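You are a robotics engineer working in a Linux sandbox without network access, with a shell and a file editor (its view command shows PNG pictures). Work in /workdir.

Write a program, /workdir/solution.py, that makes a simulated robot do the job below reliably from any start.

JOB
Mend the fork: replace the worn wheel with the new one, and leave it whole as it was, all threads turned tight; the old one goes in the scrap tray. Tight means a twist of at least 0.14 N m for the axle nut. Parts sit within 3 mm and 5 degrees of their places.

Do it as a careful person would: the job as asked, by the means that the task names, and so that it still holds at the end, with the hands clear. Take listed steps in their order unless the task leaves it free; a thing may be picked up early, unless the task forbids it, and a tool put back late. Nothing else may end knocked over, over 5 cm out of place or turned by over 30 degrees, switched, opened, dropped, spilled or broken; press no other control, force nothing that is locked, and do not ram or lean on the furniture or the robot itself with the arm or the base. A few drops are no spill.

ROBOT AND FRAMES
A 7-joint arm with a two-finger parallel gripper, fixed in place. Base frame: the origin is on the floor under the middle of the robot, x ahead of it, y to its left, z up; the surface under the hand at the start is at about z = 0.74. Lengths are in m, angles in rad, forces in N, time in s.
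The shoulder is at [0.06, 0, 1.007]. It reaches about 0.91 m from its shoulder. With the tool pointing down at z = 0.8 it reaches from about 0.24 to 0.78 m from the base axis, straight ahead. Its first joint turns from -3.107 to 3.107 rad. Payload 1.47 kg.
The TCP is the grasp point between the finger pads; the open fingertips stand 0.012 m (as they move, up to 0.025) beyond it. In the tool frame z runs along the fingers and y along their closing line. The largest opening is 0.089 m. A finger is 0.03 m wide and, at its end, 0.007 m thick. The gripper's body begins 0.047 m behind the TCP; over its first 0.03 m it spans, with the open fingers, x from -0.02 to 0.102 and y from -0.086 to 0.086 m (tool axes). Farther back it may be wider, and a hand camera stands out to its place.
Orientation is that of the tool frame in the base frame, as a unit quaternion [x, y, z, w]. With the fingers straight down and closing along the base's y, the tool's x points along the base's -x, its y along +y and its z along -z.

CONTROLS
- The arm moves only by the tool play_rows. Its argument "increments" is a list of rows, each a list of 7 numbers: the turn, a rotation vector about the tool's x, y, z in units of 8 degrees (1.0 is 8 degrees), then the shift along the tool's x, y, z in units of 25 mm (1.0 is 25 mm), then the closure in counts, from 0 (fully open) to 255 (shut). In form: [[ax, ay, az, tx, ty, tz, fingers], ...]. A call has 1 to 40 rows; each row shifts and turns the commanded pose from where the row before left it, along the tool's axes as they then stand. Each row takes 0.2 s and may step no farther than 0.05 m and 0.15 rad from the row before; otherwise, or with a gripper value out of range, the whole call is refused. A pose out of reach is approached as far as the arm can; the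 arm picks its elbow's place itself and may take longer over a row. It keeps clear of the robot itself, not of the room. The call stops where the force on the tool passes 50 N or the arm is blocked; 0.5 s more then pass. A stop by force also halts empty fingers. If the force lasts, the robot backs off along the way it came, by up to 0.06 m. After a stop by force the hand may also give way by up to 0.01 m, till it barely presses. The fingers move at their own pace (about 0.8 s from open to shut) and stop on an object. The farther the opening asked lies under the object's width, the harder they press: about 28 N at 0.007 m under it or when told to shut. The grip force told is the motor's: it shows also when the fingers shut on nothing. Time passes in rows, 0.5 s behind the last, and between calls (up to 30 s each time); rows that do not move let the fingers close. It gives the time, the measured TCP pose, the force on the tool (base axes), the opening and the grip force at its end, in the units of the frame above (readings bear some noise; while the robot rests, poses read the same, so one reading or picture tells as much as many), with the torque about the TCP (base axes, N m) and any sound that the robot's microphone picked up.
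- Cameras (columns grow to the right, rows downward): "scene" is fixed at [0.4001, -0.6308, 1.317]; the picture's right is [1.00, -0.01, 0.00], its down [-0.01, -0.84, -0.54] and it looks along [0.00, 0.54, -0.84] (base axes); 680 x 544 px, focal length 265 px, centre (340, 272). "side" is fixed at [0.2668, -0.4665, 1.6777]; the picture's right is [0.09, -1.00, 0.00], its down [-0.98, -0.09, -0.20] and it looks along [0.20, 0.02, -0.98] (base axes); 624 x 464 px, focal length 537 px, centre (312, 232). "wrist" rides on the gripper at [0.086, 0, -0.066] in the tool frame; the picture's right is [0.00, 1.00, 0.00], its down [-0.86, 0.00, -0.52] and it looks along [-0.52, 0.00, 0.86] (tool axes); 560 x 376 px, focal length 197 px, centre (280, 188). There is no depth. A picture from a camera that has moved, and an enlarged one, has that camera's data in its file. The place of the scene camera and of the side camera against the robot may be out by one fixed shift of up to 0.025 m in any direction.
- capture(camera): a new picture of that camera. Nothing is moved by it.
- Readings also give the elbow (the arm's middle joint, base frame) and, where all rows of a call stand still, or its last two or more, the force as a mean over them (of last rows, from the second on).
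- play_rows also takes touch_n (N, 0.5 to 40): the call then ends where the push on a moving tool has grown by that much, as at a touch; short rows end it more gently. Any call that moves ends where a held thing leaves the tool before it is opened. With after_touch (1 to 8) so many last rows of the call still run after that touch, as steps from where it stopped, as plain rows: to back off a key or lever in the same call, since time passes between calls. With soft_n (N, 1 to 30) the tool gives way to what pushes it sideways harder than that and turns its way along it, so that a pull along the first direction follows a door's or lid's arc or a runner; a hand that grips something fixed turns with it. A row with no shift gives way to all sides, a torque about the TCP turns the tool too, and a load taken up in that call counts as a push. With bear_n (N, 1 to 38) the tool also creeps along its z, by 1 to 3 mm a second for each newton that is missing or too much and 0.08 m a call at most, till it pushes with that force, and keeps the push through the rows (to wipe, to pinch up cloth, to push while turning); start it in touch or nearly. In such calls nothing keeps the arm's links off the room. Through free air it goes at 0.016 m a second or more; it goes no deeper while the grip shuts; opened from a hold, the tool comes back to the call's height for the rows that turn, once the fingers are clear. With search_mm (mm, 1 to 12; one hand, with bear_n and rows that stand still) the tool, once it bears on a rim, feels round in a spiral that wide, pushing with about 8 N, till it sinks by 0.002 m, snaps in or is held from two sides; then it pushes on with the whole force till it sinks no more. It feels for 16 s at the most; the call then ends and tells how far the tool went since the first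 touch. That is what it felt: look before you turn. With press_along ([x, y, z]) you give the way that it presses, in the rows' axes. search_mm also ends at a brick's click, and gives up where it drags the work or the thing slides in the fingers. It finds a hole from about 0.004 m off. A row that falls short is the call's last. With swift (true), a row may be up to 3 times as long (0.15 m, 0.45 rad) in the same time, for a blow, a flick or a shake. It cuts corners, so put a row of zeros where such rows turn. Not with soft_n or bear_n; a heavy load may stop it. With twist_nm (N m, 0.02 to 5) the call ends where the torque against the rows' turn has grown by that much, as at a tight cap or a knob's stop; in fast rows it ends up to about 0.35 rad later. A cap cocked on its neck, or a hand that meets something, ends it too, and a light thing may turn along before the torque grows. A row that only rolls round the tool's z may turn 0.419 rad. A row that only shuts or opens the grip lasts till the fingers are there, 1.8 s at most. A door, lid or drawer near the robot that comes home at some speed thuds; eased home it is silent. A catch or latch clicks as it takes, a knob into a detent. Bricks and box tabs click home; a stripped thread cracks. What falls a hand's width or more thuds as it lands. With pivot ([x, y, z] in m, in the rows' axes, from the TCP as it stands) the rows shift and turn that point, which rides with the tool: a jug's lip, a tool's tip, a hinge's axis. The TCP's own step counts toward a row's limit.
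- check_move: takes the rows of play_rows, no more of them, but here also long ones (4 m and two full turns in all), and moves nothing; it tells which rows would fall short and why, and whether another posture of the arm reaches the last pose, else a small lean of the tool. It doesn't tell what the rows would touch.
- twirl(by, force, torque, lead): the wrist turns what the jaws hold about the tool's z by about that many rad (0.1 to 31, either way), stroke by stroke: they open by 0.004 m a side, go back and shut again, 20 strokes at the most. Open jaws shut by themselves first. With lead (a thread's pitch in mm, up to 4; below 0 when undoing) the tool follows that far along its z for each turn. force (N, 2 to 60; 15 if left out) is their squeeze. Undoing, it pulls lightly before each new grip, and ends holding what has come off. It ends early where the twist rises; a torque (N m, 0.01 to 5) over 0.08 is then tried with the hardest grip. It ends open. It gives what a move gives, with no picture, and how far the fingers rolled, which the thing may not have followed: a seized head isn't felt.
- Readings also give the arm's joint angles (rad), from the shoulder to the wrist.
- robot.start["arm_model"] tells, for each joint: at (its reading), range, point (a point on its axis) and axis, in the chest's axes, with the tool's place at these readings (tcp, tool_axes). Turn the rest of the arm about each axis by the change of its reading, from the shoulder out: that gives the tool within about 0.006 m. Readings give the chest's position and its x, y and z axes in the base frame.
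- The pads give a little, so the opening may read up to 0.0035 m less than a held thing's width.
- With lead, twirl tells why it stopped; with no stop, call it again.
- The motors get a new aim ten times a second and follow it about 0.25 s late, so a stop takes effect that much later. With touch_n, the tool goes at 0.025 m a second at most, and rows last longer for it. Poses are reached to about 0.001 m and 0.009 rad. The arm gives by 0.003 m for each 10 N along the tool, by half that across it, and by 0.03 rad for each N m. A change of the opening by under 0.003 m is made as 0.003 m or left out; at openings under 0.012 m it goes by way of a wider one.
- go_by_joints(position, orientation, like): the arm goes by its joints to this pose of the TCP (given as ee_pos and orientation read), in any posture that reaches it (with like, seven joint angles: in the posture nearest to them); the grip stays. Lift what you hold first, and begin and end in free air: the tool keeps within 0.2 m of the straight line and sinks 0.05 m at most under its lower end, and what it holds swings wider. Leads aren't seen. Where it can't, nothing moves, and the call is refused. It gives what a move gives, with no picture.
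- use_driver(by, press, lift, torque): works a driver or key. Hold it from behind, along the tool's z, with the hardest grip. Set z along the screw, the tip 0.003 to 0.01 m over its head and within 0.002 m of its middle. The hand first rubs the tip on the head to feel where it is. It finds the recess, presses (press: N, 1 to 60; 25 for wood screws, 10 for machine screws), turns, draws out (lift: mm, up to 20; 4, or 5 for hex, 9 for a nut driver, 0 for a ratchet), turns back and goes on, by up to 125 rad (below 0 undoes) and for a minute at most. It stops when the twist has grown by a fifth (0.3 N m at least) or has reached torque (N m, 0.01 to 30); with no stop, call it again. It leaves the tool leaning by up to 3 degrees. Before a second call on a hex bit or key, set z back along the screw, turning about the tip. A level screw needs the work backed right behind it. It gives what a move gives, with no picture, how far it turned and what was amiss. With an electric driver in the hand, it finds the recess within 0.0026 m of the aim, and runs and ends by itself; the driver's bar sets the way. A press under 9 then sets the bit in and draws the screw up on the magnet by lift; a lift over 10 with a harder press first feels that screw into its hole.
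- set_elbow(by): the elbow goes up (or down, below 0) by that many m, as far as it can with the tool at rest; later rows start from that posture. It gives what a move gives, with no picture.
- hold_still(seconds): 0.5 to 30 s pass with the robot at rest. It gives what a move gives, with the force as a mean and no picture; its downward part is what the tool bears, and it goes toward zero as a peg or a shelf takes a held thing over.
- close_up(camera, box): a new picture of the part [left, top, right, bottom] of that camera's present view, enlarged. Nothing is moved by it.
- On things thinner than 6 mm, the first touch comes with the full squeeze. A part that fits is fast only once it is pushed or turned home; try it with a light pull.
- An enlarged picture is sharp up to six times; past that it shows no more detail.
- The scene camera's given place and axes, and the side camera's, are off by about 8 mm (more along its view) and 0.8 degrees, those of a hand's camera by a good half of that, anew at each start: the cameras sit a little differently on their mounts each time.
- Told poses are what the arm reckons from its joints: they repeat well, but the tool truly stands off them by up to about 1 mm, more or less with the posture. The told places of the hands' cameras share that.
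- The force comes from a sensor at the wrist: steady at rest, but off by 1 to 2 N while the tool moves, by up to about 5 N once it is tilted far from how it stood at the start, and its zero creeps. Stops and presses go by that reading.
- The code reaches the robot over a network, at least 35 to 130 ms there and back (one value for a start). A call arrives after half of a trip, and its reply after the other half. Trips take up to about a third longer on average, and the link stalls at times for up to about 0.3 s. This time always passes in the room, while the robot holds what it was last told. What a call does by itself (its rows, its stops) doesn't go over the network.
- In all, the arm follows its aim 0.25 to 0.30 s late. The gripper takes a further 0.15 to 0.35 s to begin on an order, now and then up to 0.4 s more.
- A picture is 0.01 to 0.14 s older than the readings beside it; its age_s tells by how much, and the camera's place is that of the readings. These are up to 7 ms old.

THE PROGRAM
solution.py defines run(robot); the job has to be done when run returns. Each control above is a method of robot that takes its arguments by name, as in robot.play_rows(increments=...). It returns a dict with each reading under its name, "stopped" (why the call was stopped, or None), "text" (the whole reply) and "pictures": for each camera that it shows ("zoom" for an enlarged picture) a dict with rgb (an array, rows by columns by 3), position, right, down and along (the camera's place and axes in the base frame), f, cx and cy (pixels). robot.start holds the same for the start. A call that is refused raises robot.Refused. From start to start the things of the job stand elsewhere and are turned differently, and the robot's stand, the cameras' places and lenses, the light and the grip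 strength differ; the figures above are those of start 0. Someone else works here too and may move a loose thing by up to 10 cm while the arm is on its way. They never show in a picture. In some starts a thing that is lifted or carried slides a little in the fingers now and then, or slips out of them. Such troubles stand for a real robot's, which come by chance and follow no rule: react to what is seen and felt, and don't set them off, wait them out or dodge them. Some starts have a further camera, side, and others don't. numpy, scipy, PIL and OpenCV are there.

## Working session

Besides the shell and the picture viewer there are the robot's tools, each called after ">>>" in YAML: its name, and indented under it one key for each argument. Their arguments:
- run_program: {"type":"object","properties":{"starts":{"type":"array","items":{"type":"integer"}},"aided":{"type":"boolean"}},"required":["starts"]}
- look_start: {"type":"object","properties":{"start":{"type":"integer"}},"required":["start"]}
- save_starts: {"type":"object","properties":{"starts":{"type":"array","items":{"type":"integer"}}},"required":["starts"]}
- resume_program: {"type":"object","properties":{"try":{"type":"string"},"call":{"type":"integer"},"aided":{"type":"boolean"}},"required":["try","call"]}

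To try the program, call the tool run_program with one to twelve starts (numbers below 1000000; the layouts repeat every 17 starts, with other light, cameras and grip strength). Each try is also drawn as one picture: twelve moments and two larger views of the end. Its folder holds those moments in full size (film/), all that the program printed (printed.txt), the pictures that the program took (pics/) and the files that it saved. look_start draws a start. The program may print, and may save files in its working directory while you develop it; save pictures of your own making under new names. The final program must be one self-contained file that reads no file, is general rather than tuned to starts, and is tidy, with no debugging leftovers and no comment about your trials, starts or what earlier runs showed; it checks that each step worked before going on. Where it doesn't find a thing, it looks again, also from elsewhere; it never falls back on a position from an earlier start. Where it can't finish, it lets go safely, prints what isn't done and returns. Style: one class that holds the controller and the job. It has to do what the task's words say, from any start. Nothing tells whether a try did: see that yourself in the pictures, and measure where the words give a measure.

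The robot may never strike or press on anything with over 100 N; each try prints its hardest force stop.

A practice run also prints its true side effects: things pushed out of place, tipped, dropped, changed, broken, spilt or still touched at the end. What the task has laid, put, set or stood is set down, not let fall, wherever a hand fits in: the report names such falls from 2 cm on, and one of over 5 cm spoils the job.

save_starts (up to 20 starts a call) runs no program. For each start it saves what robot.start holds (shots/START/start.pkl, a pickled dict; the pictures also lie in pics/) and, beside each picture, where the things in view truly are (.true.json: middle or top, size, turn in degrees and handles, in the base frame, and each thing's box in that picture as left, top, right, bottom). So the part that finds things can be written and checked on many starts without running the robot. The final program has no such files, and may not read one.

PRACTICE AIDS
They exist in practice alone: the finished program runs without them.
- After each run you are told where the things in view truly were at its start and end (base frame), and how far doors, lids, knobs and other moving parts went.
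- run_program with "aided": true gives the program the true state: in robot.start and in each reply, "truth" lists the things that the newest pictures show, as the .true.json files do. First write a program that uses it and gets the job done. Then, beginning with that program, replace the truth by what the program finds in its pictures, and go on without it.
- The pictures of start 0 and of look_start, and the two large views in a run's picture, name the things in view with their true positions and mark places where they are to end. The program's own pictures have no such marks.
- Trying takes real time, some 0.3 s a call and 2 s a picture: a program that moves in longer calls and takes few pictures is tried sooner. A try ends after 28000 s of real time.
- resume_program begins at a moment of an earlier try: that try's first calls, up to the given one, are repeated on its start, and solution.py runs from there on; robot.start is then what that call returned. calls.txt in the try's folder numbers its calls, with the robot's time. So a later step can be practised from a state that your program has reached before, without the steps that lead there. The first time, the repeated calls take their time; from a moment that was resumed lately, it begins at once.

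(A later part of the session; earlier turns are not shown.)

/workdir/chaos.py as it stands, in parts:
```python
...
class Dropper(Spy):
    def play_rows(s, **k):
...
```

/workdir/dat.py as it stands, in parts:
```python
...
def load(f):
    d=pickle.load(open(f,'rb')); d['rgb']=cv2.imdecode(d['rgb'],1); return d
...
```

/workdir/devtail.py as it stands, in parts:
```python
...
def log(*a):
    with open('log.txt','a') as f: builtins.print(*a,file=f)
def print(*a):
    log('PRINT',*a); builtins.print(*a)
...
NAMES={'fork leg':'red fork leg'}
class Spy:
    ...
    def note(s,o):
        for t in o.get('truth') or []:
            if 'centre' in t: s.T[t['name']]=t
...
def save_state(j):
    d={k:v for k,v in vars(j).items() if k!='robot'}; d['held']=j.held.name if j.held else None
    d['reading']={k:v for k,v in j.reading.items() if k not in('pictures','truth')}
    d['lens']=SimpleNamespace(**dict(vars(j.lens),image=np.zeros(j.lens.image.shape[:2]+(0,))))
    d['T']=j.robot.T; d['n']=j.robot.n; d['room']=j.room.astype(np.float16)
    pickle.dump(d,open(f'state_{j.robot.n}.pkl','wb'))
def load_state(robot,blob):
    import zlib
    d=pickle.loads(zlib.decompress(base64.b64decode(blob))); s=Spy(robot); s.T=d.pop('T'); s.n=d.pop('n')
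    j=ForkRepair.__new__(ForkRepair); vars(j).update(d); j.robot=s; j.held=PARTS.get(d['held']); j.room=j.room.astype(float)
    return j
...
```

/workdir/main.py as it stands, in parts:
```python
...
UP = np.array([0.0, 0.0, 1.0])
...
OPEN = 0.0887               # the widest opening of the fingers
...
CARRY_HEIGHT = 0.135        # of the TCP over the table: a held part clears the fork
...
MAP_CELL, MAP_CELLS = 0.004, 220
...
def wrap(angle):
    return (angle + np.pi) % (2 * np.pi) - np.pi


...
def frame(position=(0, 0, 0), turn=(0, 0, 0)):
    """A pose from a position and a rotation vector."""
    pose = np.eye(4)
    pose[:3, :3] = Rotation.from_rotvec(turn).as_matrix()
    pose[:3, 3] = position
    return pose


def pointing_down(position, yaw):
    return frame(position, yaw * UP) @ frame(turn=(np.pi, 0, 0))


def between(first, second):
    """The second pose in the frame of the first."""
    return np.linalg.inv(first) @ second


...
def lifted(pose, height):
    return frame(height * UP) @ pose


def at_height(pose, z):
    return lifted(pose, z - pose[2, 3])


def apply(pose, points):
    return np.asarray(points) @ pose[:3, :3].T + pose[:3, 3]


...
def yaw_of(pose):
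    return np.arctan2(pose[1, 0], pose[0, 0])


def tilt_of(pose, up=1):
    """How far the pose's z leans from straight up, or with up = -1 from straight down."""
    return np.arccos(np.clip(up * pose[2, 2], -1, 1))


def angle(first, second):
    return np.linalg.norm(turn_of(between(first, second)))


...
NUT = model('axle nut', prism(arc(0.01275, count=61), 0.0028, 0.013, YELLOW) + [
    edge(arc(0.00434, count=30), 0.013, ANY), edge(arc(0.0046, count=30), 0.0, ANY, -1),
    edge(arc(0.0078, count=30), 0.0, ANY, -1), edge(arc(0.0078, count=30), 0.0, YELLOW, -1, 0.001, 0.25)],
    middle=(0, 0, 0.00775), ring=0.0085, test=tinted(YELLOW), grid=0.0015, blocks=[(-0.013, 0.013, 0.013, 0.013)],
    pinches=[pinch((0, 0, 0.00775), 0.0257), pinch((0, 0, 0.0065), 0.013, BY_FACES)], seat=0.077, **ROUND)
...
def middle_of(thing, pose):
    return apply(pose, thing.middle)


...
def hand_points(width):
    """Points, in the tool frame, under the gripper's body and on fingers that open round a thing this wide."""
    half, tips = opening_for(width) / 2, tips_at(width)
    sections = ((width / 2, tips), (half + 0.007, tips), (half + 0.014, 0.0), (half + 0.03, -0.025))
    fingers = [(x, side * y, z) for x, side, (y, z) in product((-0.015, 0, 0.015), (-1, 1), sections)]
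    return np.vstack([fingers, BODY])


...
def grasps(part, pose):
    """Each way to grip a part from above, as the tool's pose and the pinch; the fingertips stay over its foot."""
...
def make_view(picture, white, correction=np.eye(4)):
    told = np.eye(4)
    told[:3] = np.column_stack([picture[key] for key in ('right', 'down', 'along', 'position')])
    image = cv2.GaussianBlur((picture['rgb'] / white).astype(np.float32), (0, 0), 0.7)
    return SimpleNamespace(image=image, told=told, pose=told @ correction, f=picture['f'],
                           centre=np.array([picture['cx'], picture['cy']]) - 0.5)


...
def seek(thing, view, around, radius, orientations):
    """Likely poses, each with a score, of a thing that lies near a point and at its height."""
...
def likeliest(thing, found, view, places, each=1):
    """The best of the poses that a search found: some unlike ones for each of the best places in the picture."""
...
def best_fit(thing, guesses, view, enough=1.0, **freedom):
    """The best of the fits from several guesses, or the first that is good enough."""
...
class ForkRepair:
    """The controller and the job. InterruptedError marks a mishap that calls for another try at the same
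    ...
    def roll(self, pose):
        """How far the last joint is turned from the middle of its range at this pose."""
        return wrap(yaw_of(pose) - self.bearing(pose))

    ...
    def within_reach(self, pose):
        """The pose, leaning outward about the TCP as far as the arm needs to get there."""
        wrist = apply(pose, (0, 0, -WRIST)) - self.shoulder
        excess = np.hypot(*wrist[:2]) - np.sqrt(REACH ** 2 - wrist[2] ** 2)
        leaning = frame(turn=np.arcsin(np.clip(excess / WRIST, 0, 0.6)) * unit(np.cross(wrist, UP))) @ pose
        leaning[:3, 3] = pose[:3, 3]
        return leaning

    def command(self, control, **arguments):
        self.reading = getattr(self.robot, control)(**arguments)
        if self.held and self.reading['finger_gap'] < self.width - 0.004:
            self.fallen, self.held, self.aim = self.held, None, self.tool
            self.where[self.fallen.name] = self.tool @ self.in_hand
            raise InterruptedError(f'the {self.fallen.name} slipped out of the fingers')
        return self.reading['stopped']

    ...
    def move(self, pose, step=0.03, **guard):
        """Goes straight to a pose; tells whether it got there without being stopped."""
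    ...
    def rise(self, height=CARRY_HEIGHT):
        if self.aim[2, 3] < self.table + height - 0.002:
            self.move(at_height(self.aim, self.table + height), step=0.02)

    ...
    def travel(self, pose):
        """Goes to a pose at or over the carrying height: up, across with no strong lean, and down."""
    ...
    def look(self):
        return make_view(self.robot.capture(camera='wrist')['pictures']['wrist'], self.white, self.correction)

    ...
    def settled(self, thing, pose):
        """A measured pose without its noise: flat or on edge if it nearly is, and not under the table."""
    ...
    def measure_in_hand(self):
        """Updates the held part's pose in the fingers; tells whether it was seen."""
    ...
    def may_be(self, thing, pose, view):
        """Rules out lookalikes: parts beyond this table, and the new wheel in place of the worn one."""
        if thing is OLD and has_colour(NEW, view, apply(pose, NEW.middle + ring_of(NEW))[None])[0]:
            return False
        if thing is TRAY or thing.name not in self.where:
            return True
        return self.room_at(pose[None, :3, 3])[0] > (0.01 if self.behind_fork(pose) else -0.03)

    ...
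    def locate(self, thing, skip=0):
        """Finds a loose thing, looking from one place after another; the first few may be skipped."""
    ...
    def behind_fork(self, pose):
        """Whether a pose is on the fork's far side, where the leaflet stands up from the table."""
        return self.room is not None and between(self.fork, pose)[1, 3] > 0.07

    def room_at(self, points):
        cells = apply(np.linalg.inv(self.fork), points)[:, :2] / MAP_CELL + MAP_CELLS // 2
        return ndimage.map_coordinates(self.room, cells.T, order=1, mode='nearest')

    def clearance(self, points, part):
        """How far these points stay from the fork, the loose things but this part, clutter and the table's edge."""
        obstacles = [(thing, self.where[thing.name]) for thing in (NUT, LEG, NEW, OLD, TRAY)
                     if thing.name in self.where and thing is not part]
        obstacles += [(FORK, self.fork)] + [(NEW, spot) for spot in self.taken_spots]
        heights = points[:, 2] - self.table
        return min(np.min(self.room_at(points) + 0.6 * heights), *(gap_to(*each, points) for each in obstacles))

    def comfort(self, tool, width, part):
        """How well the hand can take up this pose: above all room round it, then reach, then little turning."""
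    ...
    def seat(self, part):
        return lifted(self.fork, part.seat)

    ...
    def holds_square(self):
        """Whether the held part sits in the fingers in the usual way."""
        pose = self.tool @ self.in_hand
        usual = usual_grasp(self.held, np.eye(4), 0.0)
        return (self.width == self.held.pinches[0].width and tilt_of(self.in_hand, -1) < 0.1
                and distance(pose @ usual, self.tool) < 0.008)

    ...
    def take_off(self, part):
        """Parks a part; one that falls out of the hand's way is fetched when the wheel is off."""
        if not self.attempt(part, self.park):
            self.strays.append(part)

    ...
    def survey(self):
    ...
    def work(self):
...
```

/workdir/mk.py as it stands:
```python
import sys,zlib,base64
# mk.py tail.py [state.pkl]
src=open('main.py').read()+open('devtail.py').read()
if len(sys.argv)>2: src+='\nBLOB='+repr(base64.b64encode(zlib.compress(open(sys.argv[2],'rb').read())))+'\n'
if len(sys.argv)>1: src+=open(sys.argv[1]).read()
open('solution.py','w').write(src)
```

View /workdir/m504b.png

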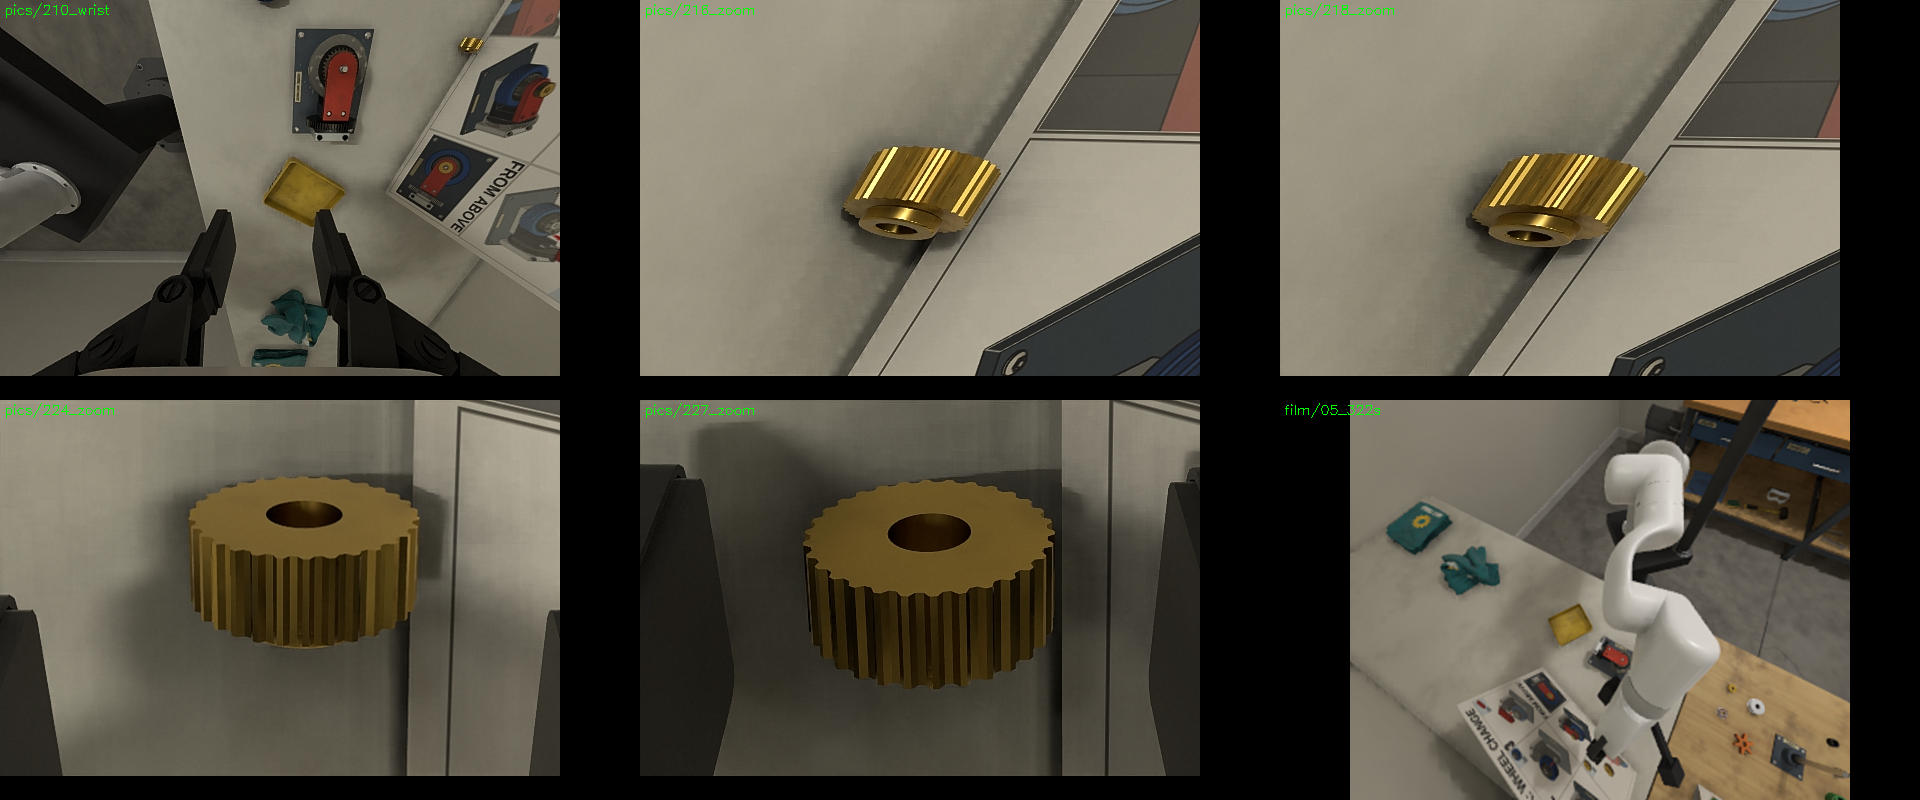

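```bash
cd /workdir && cat devtail.py && cat runs/050_start504/pics/039_wrist.json && ls runs/049_start412 && cat shots/*/pics/000_scene.true.json 2>/dev/null | head -0; ls shots | head -40 | tr '\n' ' '; python - <<'E'
import json,glob
f=sorted(glob.glob('/workdir/shots/*/**/*.true.json',recursive=True))[0]
print(f); d=json.load(open(f))
for t in (d if isinstance(d,list) else d.get('things',d)):
    print(t if not isinstance(t,dict) else {k:t[k] for k in t if k!='box'})
E
```

```text
# ---- development logging
import builtins, time, traceback
def log(*a):
    with open('log.txt','a') as f: builtins.print(*a,file=f)
def print(*a):
    log('PRINT',*a); builtins.print(*a)
np.set_printoptions(precision=1,suppress=True,linewidth=200)
NAMES={'fork leg':'red fork leg'}
class Spy:
    def __init__(s,r): s.r=r; s.T={}; s.Refused=r.Refused; s.start=r.start; s.n=0; s.t=0; s.low=9; s.wound=0; s.note(r.start)
    def note(s,o):
        for t in o.get('truth') or []:
            if 'centre' in t: s.T[t['name']]=t
    def __getattr__(s,name):
        def f(**k):
            o=getattr(s.r,name)(**k); s.n+=1; s.note(o); s.t=o.get('time_s',s.t)
            if o['stopped'] and ('as much as was asked' not in o['stopped'] or k.get('touch_n',0)>=5): log('    stop',s.n,name,k.get('touch_n'),o['stopped'][:110],o.get('ee_pos'),o.get('force'))
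            if 'elbow' in o:
                s.low=min(s.low,o['elbow'][2])
                if o['elbow'][2]<0.95: log('    elbow',s.n,o['elbow'])
            if 'joint angles' in o and abs(o['orientation'][2])+abs(o['orientation'][3])<0.1:
                J=o['joint angles']; w=max(abs(wrap(J[0]-np.arctan2(o['ee_pos'][1],o['ee_pos'][0]-0.06))),abs(J[2]),abs(J[4])); s.wound=max(s.wound,w)
            if name=='go_by_joints': log('UNWIND',s.n,'was',round(s.wound,2),o['joint angles']); s.wound=0
            if 'out of reach' in o['text']: log('SHORT',s.n,[l for l in o['text'].split('\n') if 'out of reach' in l][0][47:])
            if name=='twirl': log('    twirl',s.n,o['fingers rolled'],o['ee_pos'],o['finger_gap'],o['force'],s.T.get('axle nut',{}).get('centre'))
            if 'search_mm' in k: log('    search',s.n,o.get('the tool went since the first touch'),o['ee_pos'],o['force'])
            for l in o['text'].split('\n'):
                if any(w in l.lower() for w in ('sound','microphone','heard','thud','crack','click')): log('    sound',s.n,name,l[:150])
            return o
        return f
def traced(cls):
    def desc(self,x):
        if isinstance(x,np.ndarray) and x.shape==(4,4):
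            if self.fork is None: return str(x[:3,3]*1000)
            d=between(self.fork,x); return f'{d[:3,3]*1000} y{np.degrees(yaw_of(d)):.1f} t{np.degrees(tilt_of(x)):.1f}'
        if isinstance(x,SimpleNamespace): return getattr(x,'name','view')
        if isinstance(x,tuple): return ' '.join(desc(self,y) for y in x)
        if isinstance(x,float): return f'{x:.4f}'
        if callable(x): return x.__name__
        return str(x)[:60] if not isinstance(x,dict) else 'pic'
    def err(self,thing,pose):
        t=self.robot.T.get(NAMES.get(thing.name,thing.name))
        if t is None or pose is None: return ''
        b=thing.blocks[0]; c=apply(pose,[(b[0]+b[1])/2,0,b[3]/2]); return f'err {(c-t["centre"])@self.fork[:3,:3]*1000} true tilt {t["tilt"]}'
    def wrapit(name):
        f=getattr(cls,name)
        def g(self,*a,**k):
            if name in('transfer','unscrew','finish','survey'): log(f'== {self.robot.n} {self.robot.t:.0f}s',name,desc(self,a))
            t0=time.process_time(); Q.clear(); r=f(self,*a,**k); q=' '.join(f'q{x:.2f}' for x in Q[-1:])
            if name=='measure': log('  measure',self.robot.n,a[0].name,q,desc(self,r),err(self,a[0],r))
            elif name=='measure_in_hand': log('  inhand',self.robot.n,q,between(usual_grasp(self.held,np.eye(4),0.0),np.linalg.inv(self.in_hand))[:3,3]*1000,f't{np.degrees(tilt_of(self.in_hand,-1)):.1f}',self.reading['finger_gap'],'F',self.reading['force'],err(self,self.held,self.tool@self.in_hand))
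            elif name=='measure_fork': log('  fork',self.robot.n,q,desc(self,r[0]))
            elif name=='survey': log('  corr',self.correction[:3,3]*1000,np.degrees(turn_of(self.correction))*100,'fork',self.fork[:3,3]*1000,np.degrees(yaw_of(self.fork)),{k:desc(self,v) for k,v in self.where.items() if k in('new wheel','scrap tray')}); cv2.imwrite('room.png',np.clip(128+self.room*2000,0,255).astype(np.uint8))
            elif name=='lower_onto': log('  lower',self.robot.n,f'{r*1000:.1f}','off',between(a[0],self.tool@self.in_hand)[:2,3]*1000,self.reading['force'])
            elif name not in('transfer','unscrew','finish'): log(' ',name,self.robot.n,desc(self,r),f'cpu{time.process_time()-t0:.1f}')
            return r
        setattr(cls,name,g)
    for n in('transfer','unscrew','finish','survey','measure','measure_in_hand','measure_fork','lower_onto','parking_pose','choose_grasp','feel_nut','twist_of_nut','spot','is_scrapped'): wrapit(n)
Q=[]
_best=best_fit
def best_fit(*a,**k):
    r=_best(*a,**k); Q.append(r.quality); return r
traced(ForkRepair)
def run(robot):
    s=Spy(robot)
    try: ForkRepair(s).work()
    except Exception: log(traceback.format_exc()); raise
    log('END',s.n,s.t,time.process_time(),'elbow',s.low,'wound',round(s.wound,2))

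import pickle, base64
PARTS={p.name:p for p in (NUT,LEG,NEW,OLD,TRAY)}
def save_state(j):
    d={k:v for k,v in vars(j).items() if k!='robot'}; d['held']=j.held.name if j.held else None
    d['reading']={k:v for k,v in j.reading.items() if k not in('pictures','truth')}
    d['lens']=SimpleNamespace(**dict(vars(j.lens),image=np.zeros(j.lens.image.shape[:2]+(0,))))
    d['T']=j.robot.T; d['n']=j.robot.n; d['room']=j.room.astype(np.float16)
    pickle.dump(d,open(f'state_{j.robot.n}.pkl','wb'))
def load_state(robot,blob):
    import zlib
    d=pickle.loads(zlib.decompress(base64.b64decode(blob))); s=Spy(robot); s.T=d.pop('T'); s.n=d.pop('n')
    j=ForkRepair.__new__(ForkRepair); vars(j).update(d); j.robot=s; j.held=PARTS.get(d['held']); j.room=j.room.astype(float)
    return j
def snap(j,tag,thing=None,pose=None):
    v=j.look() if thing is None else j.zoom(thing,pose,0.025)
    keep(j,tag,v)
def keep(j,tag,v):
    d=dict(vars(v)); d['image']=cv2.imencode('.png',np.clip(v.image*170,0,255).astype(np.uint8))[1]
    d.update(truth=dict(j.robot.T),tool=j.tool,fork=j.fork,gap=j.reading['finger_gap'])
    pickle.dump(d,open(f'{j.robot.n:03d}_{tag}.pkl','wb'))
{"position": [0.2132, 0.6619, 0.9455], "right": [0.7046, 0.7096, -0.0023], "down": [0.6072, -0.6013, 0.5194], "along": [0.3671, -0.3673, -0.8546], "f": 197.0, "cx": 280.0, "cy": 188.0, "age_s": 0.109}calls.txt
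film
film.png
log.txt
pics
printed.txt
room.png
solution.py
0 1 10 11 12 13 14 15 16 2 3 4 5 6 7 73041 8 9 /workdir/shots/0/pics/000_scene.true.json
{'name': 'new wheel', 'centre': [0.554, -0.235, 0.757], 'size': [0.076, 0.076, 0.035], 'yaw': -13.0, 'tilt': 0, 'foot_top_z': [0.74, 0.775]}
{'name': 'red fork leg', 'centre': [0.47, -0.392, 0.812], 'size': [0.08, 0.036, 0.01], 'yaw': -90.0, 'tilt': 1, 'foot_top_z': [0.806, 0.817]}
{'name': 'axle nut', 'centre': [0.47, -0.37, 0.824], 'size': [0.026, 0.026, 0.013], 'yaw': -90.0, 'tilt': 0, 'foot_top_z': [0.817, 0.83]}
{'name': 'worn wheel', 'centre': [0.47, -0.37, 0.789], 'size': [0.076, 0.076, 0.035], 'yaw': -90.0, 'tilt': 0, 'foot_top_z': [0.771, 0.806]}
{'name': 'scrap tray', 'top': [0.435, -0.581, 0.744], 'size': [0.109, 0.129], 'yaw': -68.0}
{'name': 'scrap tray', 'centre': [0.435, -0.581, 0.754], 'size': [0.115, 0.135, 0.028], 'yaw': -68.0, 'tilt': 0, 'foot_top_z': [0.74, 0.768]}
```

```bash
cd /workdir && cat > sv.py <<'E'

def run(robot):
    s=Spy(robot); j=ForkRepair(s); j.survey(); save_state(j)
E
python mk.py sv.py && echo built
```

```text
built
```

>>> run_program:
  starts: [504]
  aided: true

```text
start 504: the program ran to its end; ended at 36 s after 17 calls; force stops 0; side effects: none; picture: runs/051_start504/film.png
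truly, at the start (base frame, m): new wheel middle [0.159, 0.579, 0.757], turned -13.0 degrees; red fork leg middle [0.327, 0.55, 0.812], turned -45.0 degrees; axle nut middle [0.311, 0.566, 0.824], turned -45.0 degrees; worn wheel middle [0.311, 0.566, 0.789], turned -45.0 degrees; scrap tray top [0.449, 0.386, 0.744], turned -77.0 degrees
truly, at the end (base frame, m): new wheel middle [0.159, 0.579, 0.757], turned -13.0 degrees; red fork leg middle [0.327, 0.55, 0.812], turned -45.0 degrees; axle nut middle [0.311, 0.566, 0.824], turned -45.0 degrees; worn wheel middle [0.311, 0.566, 0.789], turned -45.0 degrees; scrap tray top [0.449, 0.386, 0.744], turned -77.0 degrees; scrap tray middle [0.449, 0.386, 0.754], turned -77.0 degrees; fork leaflet middle [0.549, 0.738, 0.873], turned -59.0 degrees; roller bearing middle [0.046, 0.795, 0.744], turned 116.0 degrees; shaft nut middle [-0.018, 0.739, 0.747], turned -45.0 degrees; orange star wheel middle [0.028, 0.884, 0.747], turned 47.0 degrees
```

```bash
cd /workdir && cp main.py solution.py && ls runs | tail -1 && ls runs/051* && cat runs/051*/log.txt
```

```text
051_start504
calls.txt
film
film.png
log.txt
pics
printed.txt
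room.png
solution.py
state_17.pkl
== 0 0s survey 
  fork 4 q0.92 [-5.2  6.6  4. ] y0.6 t0.3
  fork 7 q0.87 [ 4.7 -4.6 -0.9] y0.0 t0.5
  fork 9 q0.83 [ 1.4  7.4 -1.6] y-0.1 t0.3
  fork 11 q0.81 [14.9  4.2 -1.8] y-0.1 t0.7
  fork 13 q0.91 [ 0.4 -0.1 -1. ] y-0.2 t0.4
  feel_nut 17 -0.0044 cpu0.0
  corr [3.8 3.2 5.3] [-29.9 -18.9 -13.4] fork [310.3 565.2 740. ] -44.77855559483623 {'new wheel': '[-115.9  -98.1   -0.2] y44.8 t0.0', 'scrap tray': '[231.2 -29.3  -0.2] y147.2 t0.0'}
```

```bash
cd /workdir && cat > lf1.py <<'E'
import pickle, json, numpy as np, cv2, glob
from types import SimpleNamespace
from PIL import Image
exec(open('main.py').read())
np.set_printoptions(precision=1,suppress=True,linewidth=200)
d=pickle.load(open('runs/051_start504/state_17.pkl','rb'))
j=ForkRepair.__new__(ForkRepair); vars(j).update(d); j.room=j.room.astype(float); j.fallen=NUT
def view(n,run='runs/050_start504'):
    f=glob.glob(f'{run}/pics/{n:03d}_*.json')[0]; p=json.load(open(f)); p['rgb']=np.array(Image.open(f[:-5]+'.png').convert('RGB'))
    return make_view(p,j.white,j.correction)
if __name__=='__main__':
  for n in (39,59,65,84,91,106,111):
    v=view(n); c=v.pose[:3,3]
    found=seek(NUT,v,np.append(c[:2],j.table),0.35,NUT.tipped)
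    for g in likeliest(NUT,found,v,3,1):
        p=g[0]; s=[s for s,q in found if q is p][0]
        print(n,round(s,2),between(j.fork,frame(middle_of(NUT,p)))[:3,3]*1000,'room origin',j.room_at(p[None,:3,3])*1000,'middle',j.room_at(middle_of(NUT,p)[None])*1000)
  v=view(118); 
  found=seek(NUT,v,apply(j.fork,(-0.02,0.14,0)),0.06,NUT.tipped)
  b=best_fit(NUT,likeliest(NUT,found,v,1,6)[0],v,depth=0.01,tilt=0.2); p=j.settled(NUT,b.pose); print(b.quality,between(j.fork,p)[:3]*1000,j.room_at(p[None,:3,3]))
  pickle.dump(p,open('nut504.pkl','wb'))
  G=list(grasps(NUT,p))
  for grip in NUT.pinches:
    L=sorted([(j.comfort(t,g.width,NUT),j.clearance(apply(t,hand_points(g.width)),NUT),np.degrees(tilt_of(t,-1)),np.degrees(wrap(yaw_of(t)-j.working_yaw))) for t,g in G if g is grip],reverse=True)[:5]
    print(grip.width); [print('   ',np.array(l)*(1000,1000,1,1)) for l in L]
  im=cv2.applyColorMap(np.clip(128+j.room*3000,0,255).astype(np.uint8),cv2.COLORMAP_JET); im[j.room<0]//=3
  im=cv2.resize(im,None,fx=4,fy=4,interpolation=cv2.INTER_NEAREST)
  m=between(j.fork,frame(middle_of(NUT,p)))[:2,3]/MAP_CELL+MAP_CELLS//2+.5
  cv2.circle(im,(int(m[1]*4),int(m[0]*4)),13,(255,255,255),1); cv2.circle(im,(442,442),5,(255,255,255),1); cv2.imwrite('room504.png',im)
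E
python lf1.py
```

```text
39 0.77 [-29.5 197.3  12.7] room origin [7.8] middle [2.9]
39 0.45 [197.  -28.9  12.7] room origin [45.] middle [49.6]
39 0.45 [208.5  13.4  12.7] room origin [20.5] middle [27.7]
59 0.75 [-31.1 196.6  12.7] room origin [7.1] middle [4.8]
65 0.69 [-28.3 197.8  12.7] room origin [8.4] middle [0.6]
65 0.51 [185.1 -29.7  12.7] room origin [52.7] middle [46.6]
65 0.34 [210.2  16.   12.7] room origin [20.7] middle [27.4]
84 0.67 [-30.9 197.1  12.7] room origin [6.8] middle [4.2]
91 0.54 [-27.5 197.8  12.7] room origin [9.] middle [0.9]
91 0.43 [164.9 -59.1  12.7] room origin [70.1] middle [76.]
106 0.64 [-33.2 196.9  12.7] room origin [7.1] middle [5.9]
106 0.29 [-340.8 -106.3   12.7] room origin [-113.] middle [-116.8]
111 0.71 [-28.6 196.3  12.7] room origin [5.7] middle [3.8]
111 0.44 [288.5 -18.3  12.7] room origin [114.2] middle [112.4]
111 0.38 [287.2 -63.3  12.7] room origin [129.6] middle [136.6]
0.8742944446257621 [[    0.   -252.   -967.7   -21.2]
 [    0.   -967.7   252.    192. ]
 [-1000.     -0.     -0.     14.6]] [0.]
0.0257
    [-21.2  -1.4  18.7 -11.7]
    [-32.2  -5.6  18.7 -17.5]
    [-37.2  -4.4  18.7 162.5]
    [-79.  -29.5  22.5 -14.6]
    [-89.7 -19.5  18.7 168.3]
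0.013
    [-8.5  2.3 22.5 75.4]
    [-8.5  2.3 22.5 75.4]
    [-8.5  2.3 22.5 75.4]
    [-8.5  2.3 22.5 75.4]
    [  -9.6    2.3   22.5 -104.6]
```

View /workdir/room504.png

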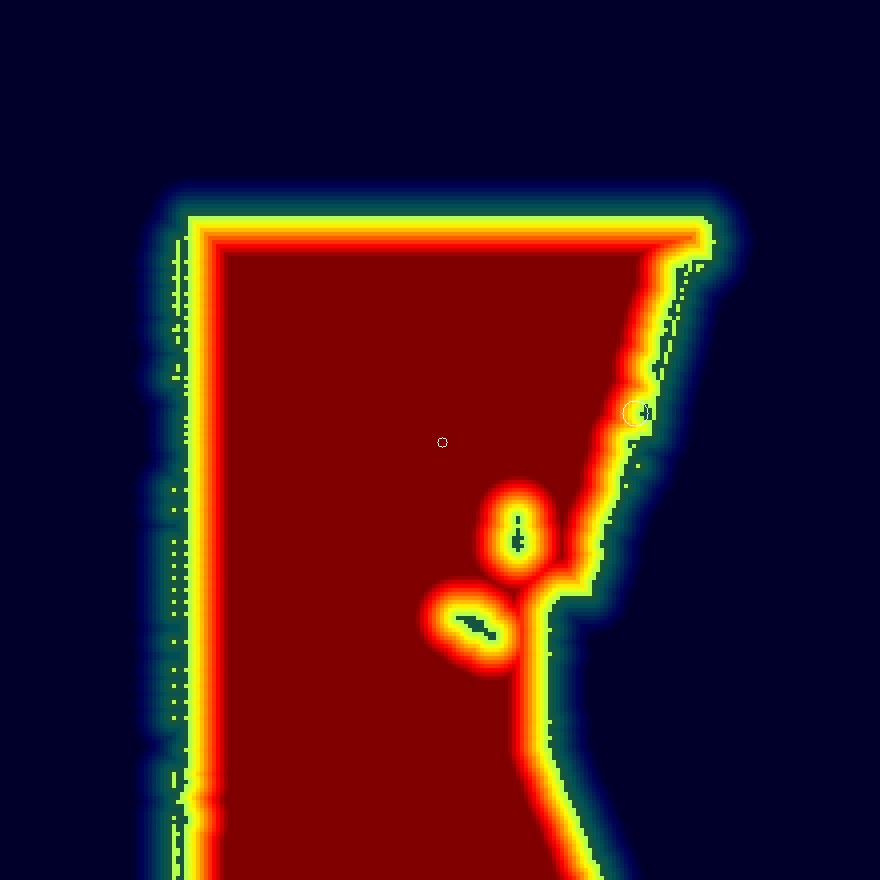

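```bash
cd /workdir && python - <<'E'
s=open('main.py').read()
a="return self.room_at(pose[None, :3, 3])[0] > (0.01 if self.behind_fork(pose) else -0.03)"
b="return self.room_at(pose[None, :3, 3])[0] > (-0.006 if self.behind_fork(pose) else -0.03)"
assert a in s; open('main.py','w').write(s.replace(a,b))
E
cat > rs504.py <<'E'

def run(robot):
    j=load_state(robot,BLOB); j.reading=robot.start; j.aim=j.tool; j.robot.n=29; j.robot.note(robot.start)
    j.closure=round(255*(1-0.0177/OPEN)); j.fallen=NUT; j.where[NUT.name]=lifted(j.seat(NUT),0.02)
    try: j.take_off(NUT); j.locate(NUT); j.rise(0.3); j.look()
    except Exception: log(traceback.format_exc()); raise
    log('END',j.robot.n,j.robot.t)
E
python mk.py rs504.py runs/051_start504/state_17.pkl && echo built
```

```text
built
```

>>> resume_program:
  try: "050_start504"
  call: 29
  aided: true

```text
start 504: the program ran to its end; ended at 390 s after 102 calls; force stops 0; side effects: none; picture: runs/052_start504/film.png
truly, at the start (base frame, m): new wheel middle [0.159, 0.579, 0.757], turned -13.0 degrees; red fork leg middle [0.327, 0.55, 0.812], turned -45.0 degrees; axle nut middle [0.311, 0.566, 0.824], turned -45.0 degrees; worn wheel middle [0.311, 0.566, 0.789], turned -45.0 degrees; scrap tray top [0.449, 0.386, 0.744], turned -77.0 degrees
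truly, at the end (base frame, m): new wheel middle [0.159, 0.579, 0.757], turned -13.0 degrees; red fork leg middle [0.327, 0.55, 0.812], turned -45.0 degrees; axle nut middle [0.234, 0.642, 0.747], turned -98.0 degrees; worn wheel middle [0.311, 0.566, 0.789], turned -45.0 degrees; scrap tray top [0.449, 0.386, 0.744], turned -77.0 degrees; roller bearing middle [0.046, 0.795, 0.744], turned 116.0 degrees; fork leaflet middle [0.553, 0.741, 0.873], turned -60.0 degrees; shaft nut middle [-0.018, 0.739, 0.747], turned -45.0 degrees; orange star wheel middle [0.028, 0.884, 0.747], turned 47.0 degrees; scrap tray middle [0.449, 0.386, 0.754], turned -77.0 degrees; belt pulley middle [-0.064, 0.806, 0.748], turned -45.0 degrees
```

```bash
cd /workdir && cp main_v7.py solution.py && cat runs/052*/log.txt | cut -c1-200
```

```text
== 29 0s transfer axle nut park
  measure 38 axle nut q0.86 [-22.2 196.   12.7] y74.5 t90.0 err [-0.2  0.7 -0.3] true tilt 90
  measure 40 axle nut q0.57 [-38.4 200.8  12.7] y77.4 t90.0 err [-3.8  2.4 -0.3] true tilt 90
  spot 40 [-38.4 200.8  12.7] y77.4 t90.0 cpu2.0
  choose_grasp 40 [-33.8 191.9  31.5] y-102.6 t157.5 view cpu0.1
  measure 45 axle nut q0.90 [-22.2 193.9  13.3] y74.6 t90.0 err [-0.1 -1.4  0.3] true tilt 90
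SHORT 49  row 4 (row 4: the arm is stretched; short by 0.003 m and 0.052 rad)
SHORT 50  row 2 (row 2: the arm is stretched; short by 0.003 m and 0.052 rad)
  measure 56 axle nut q0.57 [-22.8 192.7  15.5] y73.9 t90.0 err [-0.8 -2.5  2.5] true tilt 90
  measure 58 axle nut q0.84 [-22.4 193.3  14.5] y74.4 t90.0 err [-0.3 -2.   1.5] true tilt 90
  spot 58 [-22.4 193.3  14.5] y74.4 t90.0 cpu1.7
  choose_grasp 58 [-35.8 190.9  36.7] y161.4 t161.3 view cpu0.1
  measure 63 axle nut q0.98 [-23.1 193.8  14. ] y74.0 t90.0 err [-1.  -1.5  1. ] true tilt 90
    stop 64 play_rows 5 stopped in row 5: the force on the tool changed by as much as was asked; the commanded pose now lies on the ro [0.4184, 0.7263, 0.7784] [0.6, 0.3, 0.6]
  measure 65 axle nut q0.95 [-22.9 193.8  13.2] y74.3 t90.0 err [-0.8 -1.5  0.2] true tilt 90
SHORT 71  row 3 (row 3: the arm is stretched; short by 0.002 m and 0.07 rad)
SHORT 72  row 1 (row 1: the arm is stretched; short by 0.001 m and 0.087 rad)
  measure 79 axle nut q1.00 [-23.4 193.6  14.3] y71.5 t90.0 err [-0.6 -0.7  1.3] true tilt 90
  measure 81 axle nut q0.86 [-23.9 193.1  14.6] y71.2 t90.0 err [-1.1 -1.1  1.6] true tilt 90
  spot 81 [-23.9 193.1  14.6] y71.2 t90.0 cpu1.8
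  choose_grasp 81 [-28.9 188.5  36.8] y164.1 t161.3 view cpu0.1
  measure 86 axle nut q1.00 [-23.5 194.3  14.5] y71.5 t90.0 err [-0.7  0.   1.5] true tilt 90
  measure 88 axle nut q0.99 [-24.  194.1  13.6] y71.6 t90.0 err [-1.2 -0.2  0.6] true tilt 90
  inhand 90 q0.80 [-21.7  -6.4  23.8] t103.8 0.0257 F [0.5, 0.5, 0.0] err [-0.3 -1.1  0.3] true tilt 90
  parking_pose 91 [ -20.7 -134.3    7.4] y112.9 t37.8 cpu3.2
  inhand 94 q0.85 [-21.2  -7.7  23.7] t103.6 0.0257 F [0.6, 0.4, -0.2] err [-0.1 -1.1 -0.4] true tilt 37
  inhand 96 q0.86 [-21.6  -7.5  23.8] t103.7 0.0257 F [0.1, 0.9, 0.0] err [-0.1 -0.4 -0.6] true tilt 38
  lower 97 -0.1 off [0.6 1.6] [0.0, 0.1, 1.5]
  measure 109 axle nut q0.86 [ -20.8 -138.7    0.9] y44.8 t0.0 err [ 0.4 -0.6  0.4] true tilt 0
  spot 109 [ -20.8 -138.7    0.9] y44.8 t0.0 cpu0.6
  choose_grasp 109 [ -20.8 -138.7   28.2] y-175.5 t180.0 view cpu0.1
  measure 114 axle nut q0.98 [ -21.5 -138.8    0.6] y44.8 t0.0 err [-0.4 -0.6  0.1] true tilt 0
  measure 116 axle nut q1.00 [ -21.8 -138.8    0.4] y44.8 t0.0 err [-0.7 -0.6 -0.1] true tilt 0
  inhand 118 q0.98 [-0.4 -1.1 -0.6] t0.4 0.0261 F [0.5, 0.7, 0.5] err [ 0.2 -1.2 -0.8] true tilt 1
  parking_pose 119 [-108.9   -0.8    0.1] y40.2 t0.4 cpu0.3
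  inhand 121 q0.91 [ 0.1 -0.9 -2.6] t0.1 0.0257 F [0.3, 0.6, 0.4] err [-1.1 -0.7  1.3] true tilt 0
  inhand 123 q0.94 [-0.3 -0.8 -2.9] t0.3 0.0257 F [0.6, 0.7, 0.1] err [-0.7 -0.6  0.6] true tilt 0
  lower 124 0.6 off [0.4 0.2] [0.7, 0.4, 1.2]
  measure 129 axle nut q0.90 [-107.9   -0.4   -0. ] y40.0 t0.0 err [ 0.3 -1.2 -0.5] true tilt 0
END 131 390.2
```

```bash
cd /workdir && cat > foot.py <<'E'

# ---- practice harness: lets parts go at the leaflet's foot
import random
class J(ForkRepair):
    def lift(self,part):
        super().lift(part); self.stage()
    def unscrew(self,foot=0.0):
        super().unscrew(foot)
        if self.held: self.rise(); self.measure_in_hand()
    def park(self,part):
        self.stage(); return super().park(part)
    def stage(self):
        part=self.held; L=self.robot.T.get('fork leaflet')
        if part.name not in self.todo or not self.holds_square() or L is None: return
        self.todo=self.todo-{part.name}
        a=np.radians(L['yaw']); n=np.array([-np.sin(a),np.cos(a),0])
        n*=np.sign(n@(np.array(L['centre'])-self.fork[:3,3])); t=np.cross(n,UP)
        foot=np.array([*L['centre'][:2],self.table])-0.097*n
        foot+=t*((self.fork[:3,3]-foot)@t+self.rng.uniform(-0.06,0.1))
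        yaw=np.arctan2(-n[1],-n[0]); tool=pointing_down(foot,yaw)
        P=apply(tool@self.in_hand,part.points)
        tool=frame(n*(self.rng.uniform(0.002,0.012)-((P-foot)@n).max())+UP*(self.table+self.rng.uniform(0.022,0.04)-P[:,2].min()))@tool
        if abs(self.roll(tool))>3.0 or angle(tool,self.within_reach(at_height(tool,self.table+CARRY_HEIGHT)))>0.25: return log('DROP not staged',self.roll(tool))
        self.travel(at_height(tool,self.table+CARRY_HEIGHT)); self.move(tool,step=0.005,touch_n=4)
        c=int(max(0,255*(1-(self.width+0.014)/OPEN)))
        self.robot.play_rows(increments=[[0]*6+[c]]*4)
        self.robot.play_rows(increments=[[0,0,0,0,0,-1,c]]*4); self.robot.capture(camera='wrist')
        T=self.robot.T.get(NAMES.get(part.name,part.name))
        log('DROP',self.robot.n,part.name,'to',apply(np.linalg.inv(self.fork),T['centre'])*1000,'tilt',T['tilt'],'from foot',round(float((np.array(T['centre'])-foot)@n*1000)),'room',self.room_at(np.array([T['centre']]))*1000)
        self.closure=min(255,self.closure+12)
        self.command('play_rows',increments=[[0]*6+[self.closure]])
def run(robot):
    s=Spy(robot); j=J(s); j.rng=random.Random(int(robot.start['pictures']['wrist']['rgb'].sum()))
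    j.todo={'axle nut',j.rng.choice(['fork leg','fork leg','new wheel','worn wheel'])}
    try: j.survey(); L0=dict(s.T.get('fork leaflet') or {}); j.survey=lambda:None; j.work()
    except Exception: log(traceback.format_exc()); raise
    L1=s.T.get('fork leaflet') or {}
    log('END',s.n,s.t,'leaflet',L0.get('centre'),L0.get('yaw'),'->',L1.get('centre'),L1.get('yaw'),L1.get('tilt'))
E
python mk.py foot.py && echo built
```

```text
built
```

>>> run_program:
  starts: [0,1,2,3,4,5,6,7]
  aided: true

```text
start 0: the program ran to its end; ended at 670 s after 412 calls; force stops 0; side effects: none; picture: runs/053_start0/film.png
truly, at the start (base frame, m): new wheel middle [0.554, -0.235, 0.757], turned -13.0 degrees; red fork leg middle [0.47, -0.392, 0.812], turned -90.0 degrees; axle nut middle [0.47, -0.37, 0.824], turned -90.0 degrees; worn wheel middle [0.47, -0.37, 0.789], turned -90.0 degrees; scrap tray top [0.435, -0.581, 0.744], turned -68.0 degrees; scrap tray middle [0.435, -0.581, 0.754], turned -68.0 degrees
truly, at the end (base frame, m): new wheel middle [0.554, -0.235, 0.757], turned -13.0 degrees; red fork leg middle [0.351, -0.362, 0.745], turned -90.0 degrees; axle nut middle [0.694, -0.393, 0.749], turned -2.0 degrees; worn wheel middle [0.435, -0.583, 0.761], turned -98.0 degrees; scrap tray top [0.435, -0.581, 0.744], turned -68.0 degrees; scrap tray middle [0.435, -0.581, 0.754], turned -68.0 degrees
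Trying again: the axle nut slipped out of the fingers.
For now, the axle nut was not found.
Trying again: the fork leg slipped out of the fingers.
Stopped: the axle nut was not found. Not done: put the worn wheel in the scrap tray; fit the new wheel; put the fork leg back; screw the axle nut tight; check the tray and clear the hand.

start 1: the program ran to its end; ended at 740 s after 235 calls; force stops 0; side effects: none; picture: runs/053_start1/film.png
truly, at the start (base frame, m): new wheel middle [0.366, -0.179, 0.757], turned 135.0 degrees; red fork leg middle [0.47, -0.392, 0.812], turned -90.0 degrees; axle nut middle [0.47, -0.37, 0.824], turned -90.0 degrees; worn wheel middle [0.47, -0.37, 0.789], turned -90.0 degrees; scrap tray top [0.336, -0.537, 0.744], turned -101.0 degrees; roller bearing middle [0.445, -0.02, 0.744], turned 71.0 degrees; shaft nut middle [0.36, -0.015, 0.747], turned -90.0 degrees; orange star wheel middle [0.495, 0.055, 0.747], turned 2.0 degrees; belt pulley middle [0.375, 0.065, 0.748], turned -90.0 degrees; roller shaft middle [0.46, 0.18, 0.83], turned -90.0 degrees
truly, at the end (base frame, m): new wheel middle [0.47, -0.37, 0.789], turned 138.0 degrees; red fork leg middle [0.47, -0.392, 0.812], turned -90.0 degrees; axle nut middle [0.47, -0.37, 0.824], turned -94.0 degrees; worn wheel middle [0.334, -0.536, 0.761], turned -131.0 degrees; scrap tray top [0.336, -0.537, 0.744], turned -101.0 degrees; scrap tray middle [0.336, -0.537, 0.754], turned -101.0 degrees
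Trying again: the axle nut slipped out of the fingers.
Trying again: the new wheel slipped out of the fingers.
Done: the new wheel is fitted, the nut is home and tight, and the worn wheel lies in the tray.

start 2: the program ran to its end; ended at 675 s after 223 calls; force stops 0; side effects: none; picture: runs/053_start2/film.png
truly, at the start (base frame, m): new wheel middle [0.267, 0.523, 0.757], turned 92.0 degrees; red fork leg middle [0.397, 0.409, 0.812], turned -45.0 degrees; axle nut middle [0.382, 0.424, 0.824], turned -45.0 degrees; worn wheel middle [0.382, 0.424, 0.789], turned -45.0 degrees; scrap tray top [0.49, 0.231, 0.744], turned -48.0 degrees; scrap tray middle [0.49, 0.231, 0.754], turned -48.0 degrees; fork leaflet middle [0.581, 0.513, 0.873], turned -46.0 degrees
truly, at the end (base frame, m): new wheel middle [0.382, 0.424, 0.789], turned 5.0 degrees; red fork leg middle [0.397, 0.409, 0.812], turned -45.0 degrees; axle nut middle [0.382, 0.424, 0.824], turned 109.0 degrees; worn wheel middle [0.491, 0.23, 0.761], turned -18.0 degrees; scrap tray top [0.491, 0.231, 0.744], turned -48.0 degrees; scrap tray middle [0.491, 0.231, 0.754], turned -48.0 degrees; fork leaflet middle [0.584, 0.515, 0.873], turned -47.0 degrees
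Trying again: the axle nut slipped out of the fingers.
Done: the new wheel is fitted, the nut is home and tight, and the worn wheel lies in the tray.

start 3: the program ran to its end; ended at 643 s after 200 calls; force stops 0; side effects: none; picture: runs/053_start3/film.png
truly, at the start (base frame, m): new wheel middle [0.198, 0.596, 0.757], turned -54.0 degrees; red fork leg middle [0.342, 0.52, 0.812], turned 0.0 degrees; axle nut middle [0.32, 0.52, 0.824], turned 0.0 degrees; worn wheel middle [0.32, 0.52, 0.789], turned 0.0 degrees; scrap tray top [0.548, 0.499, 0.744], turned -18.0 degrees; roller shaft middle [-0.23, 0.51, 0.83], turned 0.0 degrees; belt pulley middle [-0.115, 0.425, 0.748], turned 0.0 degrees; shaft nut middle [-0.035, 0.41, 0.747], turned 0.0 degrees; roller bearing middle [-0.03, 0.495, 0.744], turned 161.0 degrees; orange star wheel middle [-0.105, 0.545, 0.747], turned 92.0 degrees; green intake wheel middle [-0.36, 0.56, 0.75], turned 46.0 degrees
truly, at the end (base frame, m): new wheel middle [0.32, 0.52, 0.789], turned -59.0 degrees; red fork leg middle [0.342, 0.52, 0.812], turned 0.0 degrees; axle nut middle [0.32, 0.52, 0.824], turned -4.0 degrees; worn wheel middle [0.549, 0.499, 0.761], turned 12.0 degrees; scrap tray top [0.548, 0.499, 0.744], turned -18.0 degrees; scrap tray middle [0.548, 0.499, 0.754], turned -18.0 degrees; fork leaflet middle [0.382, 0.839, 0.873], turned 3.0 degrees
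Trying again: the fork leg slipped out of the fingers.
Done: the new wheel is fitted, the nut is home and tight, and the worn wheel lies in the tray.

start 4: the program ran to its end; ended at 626 s after 172 calls; force stops 0; side effects: none; picture: runs/053_start4/film.png
truly, at the start (base frame, m): new wheel middle [0.105, 0.603, 0.757], turned 10.0 degrees; red fork leg middle [0.242, 0.52, 0.812], turned 0.0 degrees; axle nut middle [0.22, 0.52, 0.824], turned 0.0 degrees; worn wheel middle [0.22, 0.52, 0.789], turned 0.0 degrees; scrap tray top [0.396, 0.478, 0.744], turned -5.0 degrees; scrap tray middle [0.396, 0.478, 0.754], turned -5.0 degrees
truly, at the end (base frame, m): new wheel middle [0.22, 0.52, 0.789], turned 9.0 degrees; red fork leg middle [0.242, 0.52, 0.812], turned 0.0 degrees; axle nut middle [0.22, 0.52, 0.824], turned -9.0 degrees; worn wheel middle [0.398, 0.478, 0.761], turned 145.0 degrees; scrap tray top [0.397, 0.478, 0.744], turned -5.0 degrees; scrap tray middle [0.397, 0.478, 0.754], turned -5.0 degrees; fork leaflet middle [0.343, 0.789, 0.873], turned -8.0 degrees
Done: the new wheel is fitted, the nut is home and tight, and the worn wheel lies in the tray.

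start 5: the program ran to its end; ended at 935 s after 453 calls; force stops 0; side effects: none; picture: runs/053_start5/film.png
truly, at the start (base frame, m): new wheel middle [0.226, 0.336, 0.757], turned -55.0 degrees; red fork leg middle [0.442, 0.52, 0.812], turned 0.0 degrees; axle nut middle [0.42, 0.52, 0.824], turned 0.0 degrees; worn wheel middle [0.42, 0.52, 0.789], turned 0.0 degrees; scrap tray top [0.648, 0.471, 0.744], turned 8.0 degrees; scrap tray middle [0.648, 0.471, 0.754], turned 8.0 degrees; shaft nut middle [0.065, 0.41, 0.747], turned 0.0 degrees
truly, at the end (base frame, m): new wheel middle [0.42, 0.519, 0.789], turned -63.0 degrees; red fork leg middle [0.442, 0.52, 0.812], turned 0.0 degrees; axle nut middle [0.42, 0.52, 0.824], turned -155.0 degrees; worn wheel middle [0.65, 0.473, 0.761], turned -34.0 degrees; scrap tray top [0.647, 0.471, 0.744], turned 8.0 degrees; scrap tray middle [0.647, 0.471, 0.754], turned 8.0 degrees; fork leaflet middle [0.491, 0.819, 0.873], turned 10.0 degrees
Trying again: the axle nut slipped out of the fingers.
Trying again: the fork leg slipped out of the fingers.
Trying again: the fork leg slipped out of the fingers.
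Trying again: the fork leg slipped out of the fingers.
Done: the new wheel is fitted, the nut is home and tight, and the worn wheel lies in the tray.

start 6: the program ran to its end; ended at 593 s after 170 calls; force stops 0; side effects: none; picture: runs/053_start6/film.png
truly, at the start (base frame, m): new wheel middle [-0.001, 0.675, 0.757], turned -151.0 degrees; red fork leg middle [0.142, 0.62, 0.812], turned 0.0 degrees; axle nut middle [0.12, 0.62, 0.824], turned 0.0 degrees; worn wheel middle [0.12, 0.62, 0.789], turned 0.0 degrees; scrap tray top [0.307, 0.663, 0.744], turned 19.0 degrees; shaft nut middle [-0.235, 0.51, 0.747], turned 0.0 degrees; roller bearing middle [-0.23, 0.595, 0.744], turned 161.0 degrees
truly, at the end (base frame, m): new wheel middle [0.12, 0.62, 0.789], turned -152.0 degrees; red fork leg middle [0.142, 0.62, 0.812], turned 0.0 degrees; axle nut middle [0.12, 0.62, 0.824], turned -17.0 degrees; worn wheel middle [0.307, 0.663, 0.761], turned -131.0 degrees; scrap tray top [0.307, 0.663, 0.744], turned 19.0 degrees; scrap tray middle [0.307, 0.663, 0.754], turned 19.0 degrees; fork leaflet middle [0.185, 0.912, 0.873], turned 10.0 degrees
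Done: the new wheel is fitted, the nut is home and tight, and the worn wheel lies in the tray.

start 7: the program ran to its end; ended at 1047 s after 540 calls; force stops 0; side effects: none; picture: runs/053_start7/film.png
truly, at the start (base frame, m): new wheel middle [0.37, 0.482, 0.757], turned -19.0 degrees; red fork leg middle [0.52, 0.458, 0.812], turned -90.0 degrees; axle nut middle [0.52, 0.48, 0.824], turned -90.0 degrees; worn wheel middle [0.52, 0.48, 0.789], turned -90.0 degrees; scrap tray top [0.524, 0.275, 0.744], turned -116.0 degrees; scrap tray middle [0.524, 0.275, 0.754], turned -116.0 degrees
truly, at the end (base frame, m): new wheel middle [0.52, 0.48, 0.789], turned -93.0 degrees; red fork leg middle [0.52, 0.458, 0.812], turned -90.0 degrees; axle nut middle [0.52, 0.48, 0.824], turned 85.0 degrees; worn wheel middle [0.525, 0.275, 0.761], turned 94.0 degrees; scrap tray top [0.525, 0.276, 0.744], turned -116.0 degrees; scrap tray middle [0.525, 0.276, 0.754], turned -116.0 degrees; fork leaflet middle [0.79, 0.464, 0.873], turned -90.0 degrees
Trying again: the axle nut slipped out of the fingers.
Trying again: the fork leg slipped out of the fingers.
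Done: the new wheel is fitted, the nut is home and tight, and the worn wheel lies in the tray.
```

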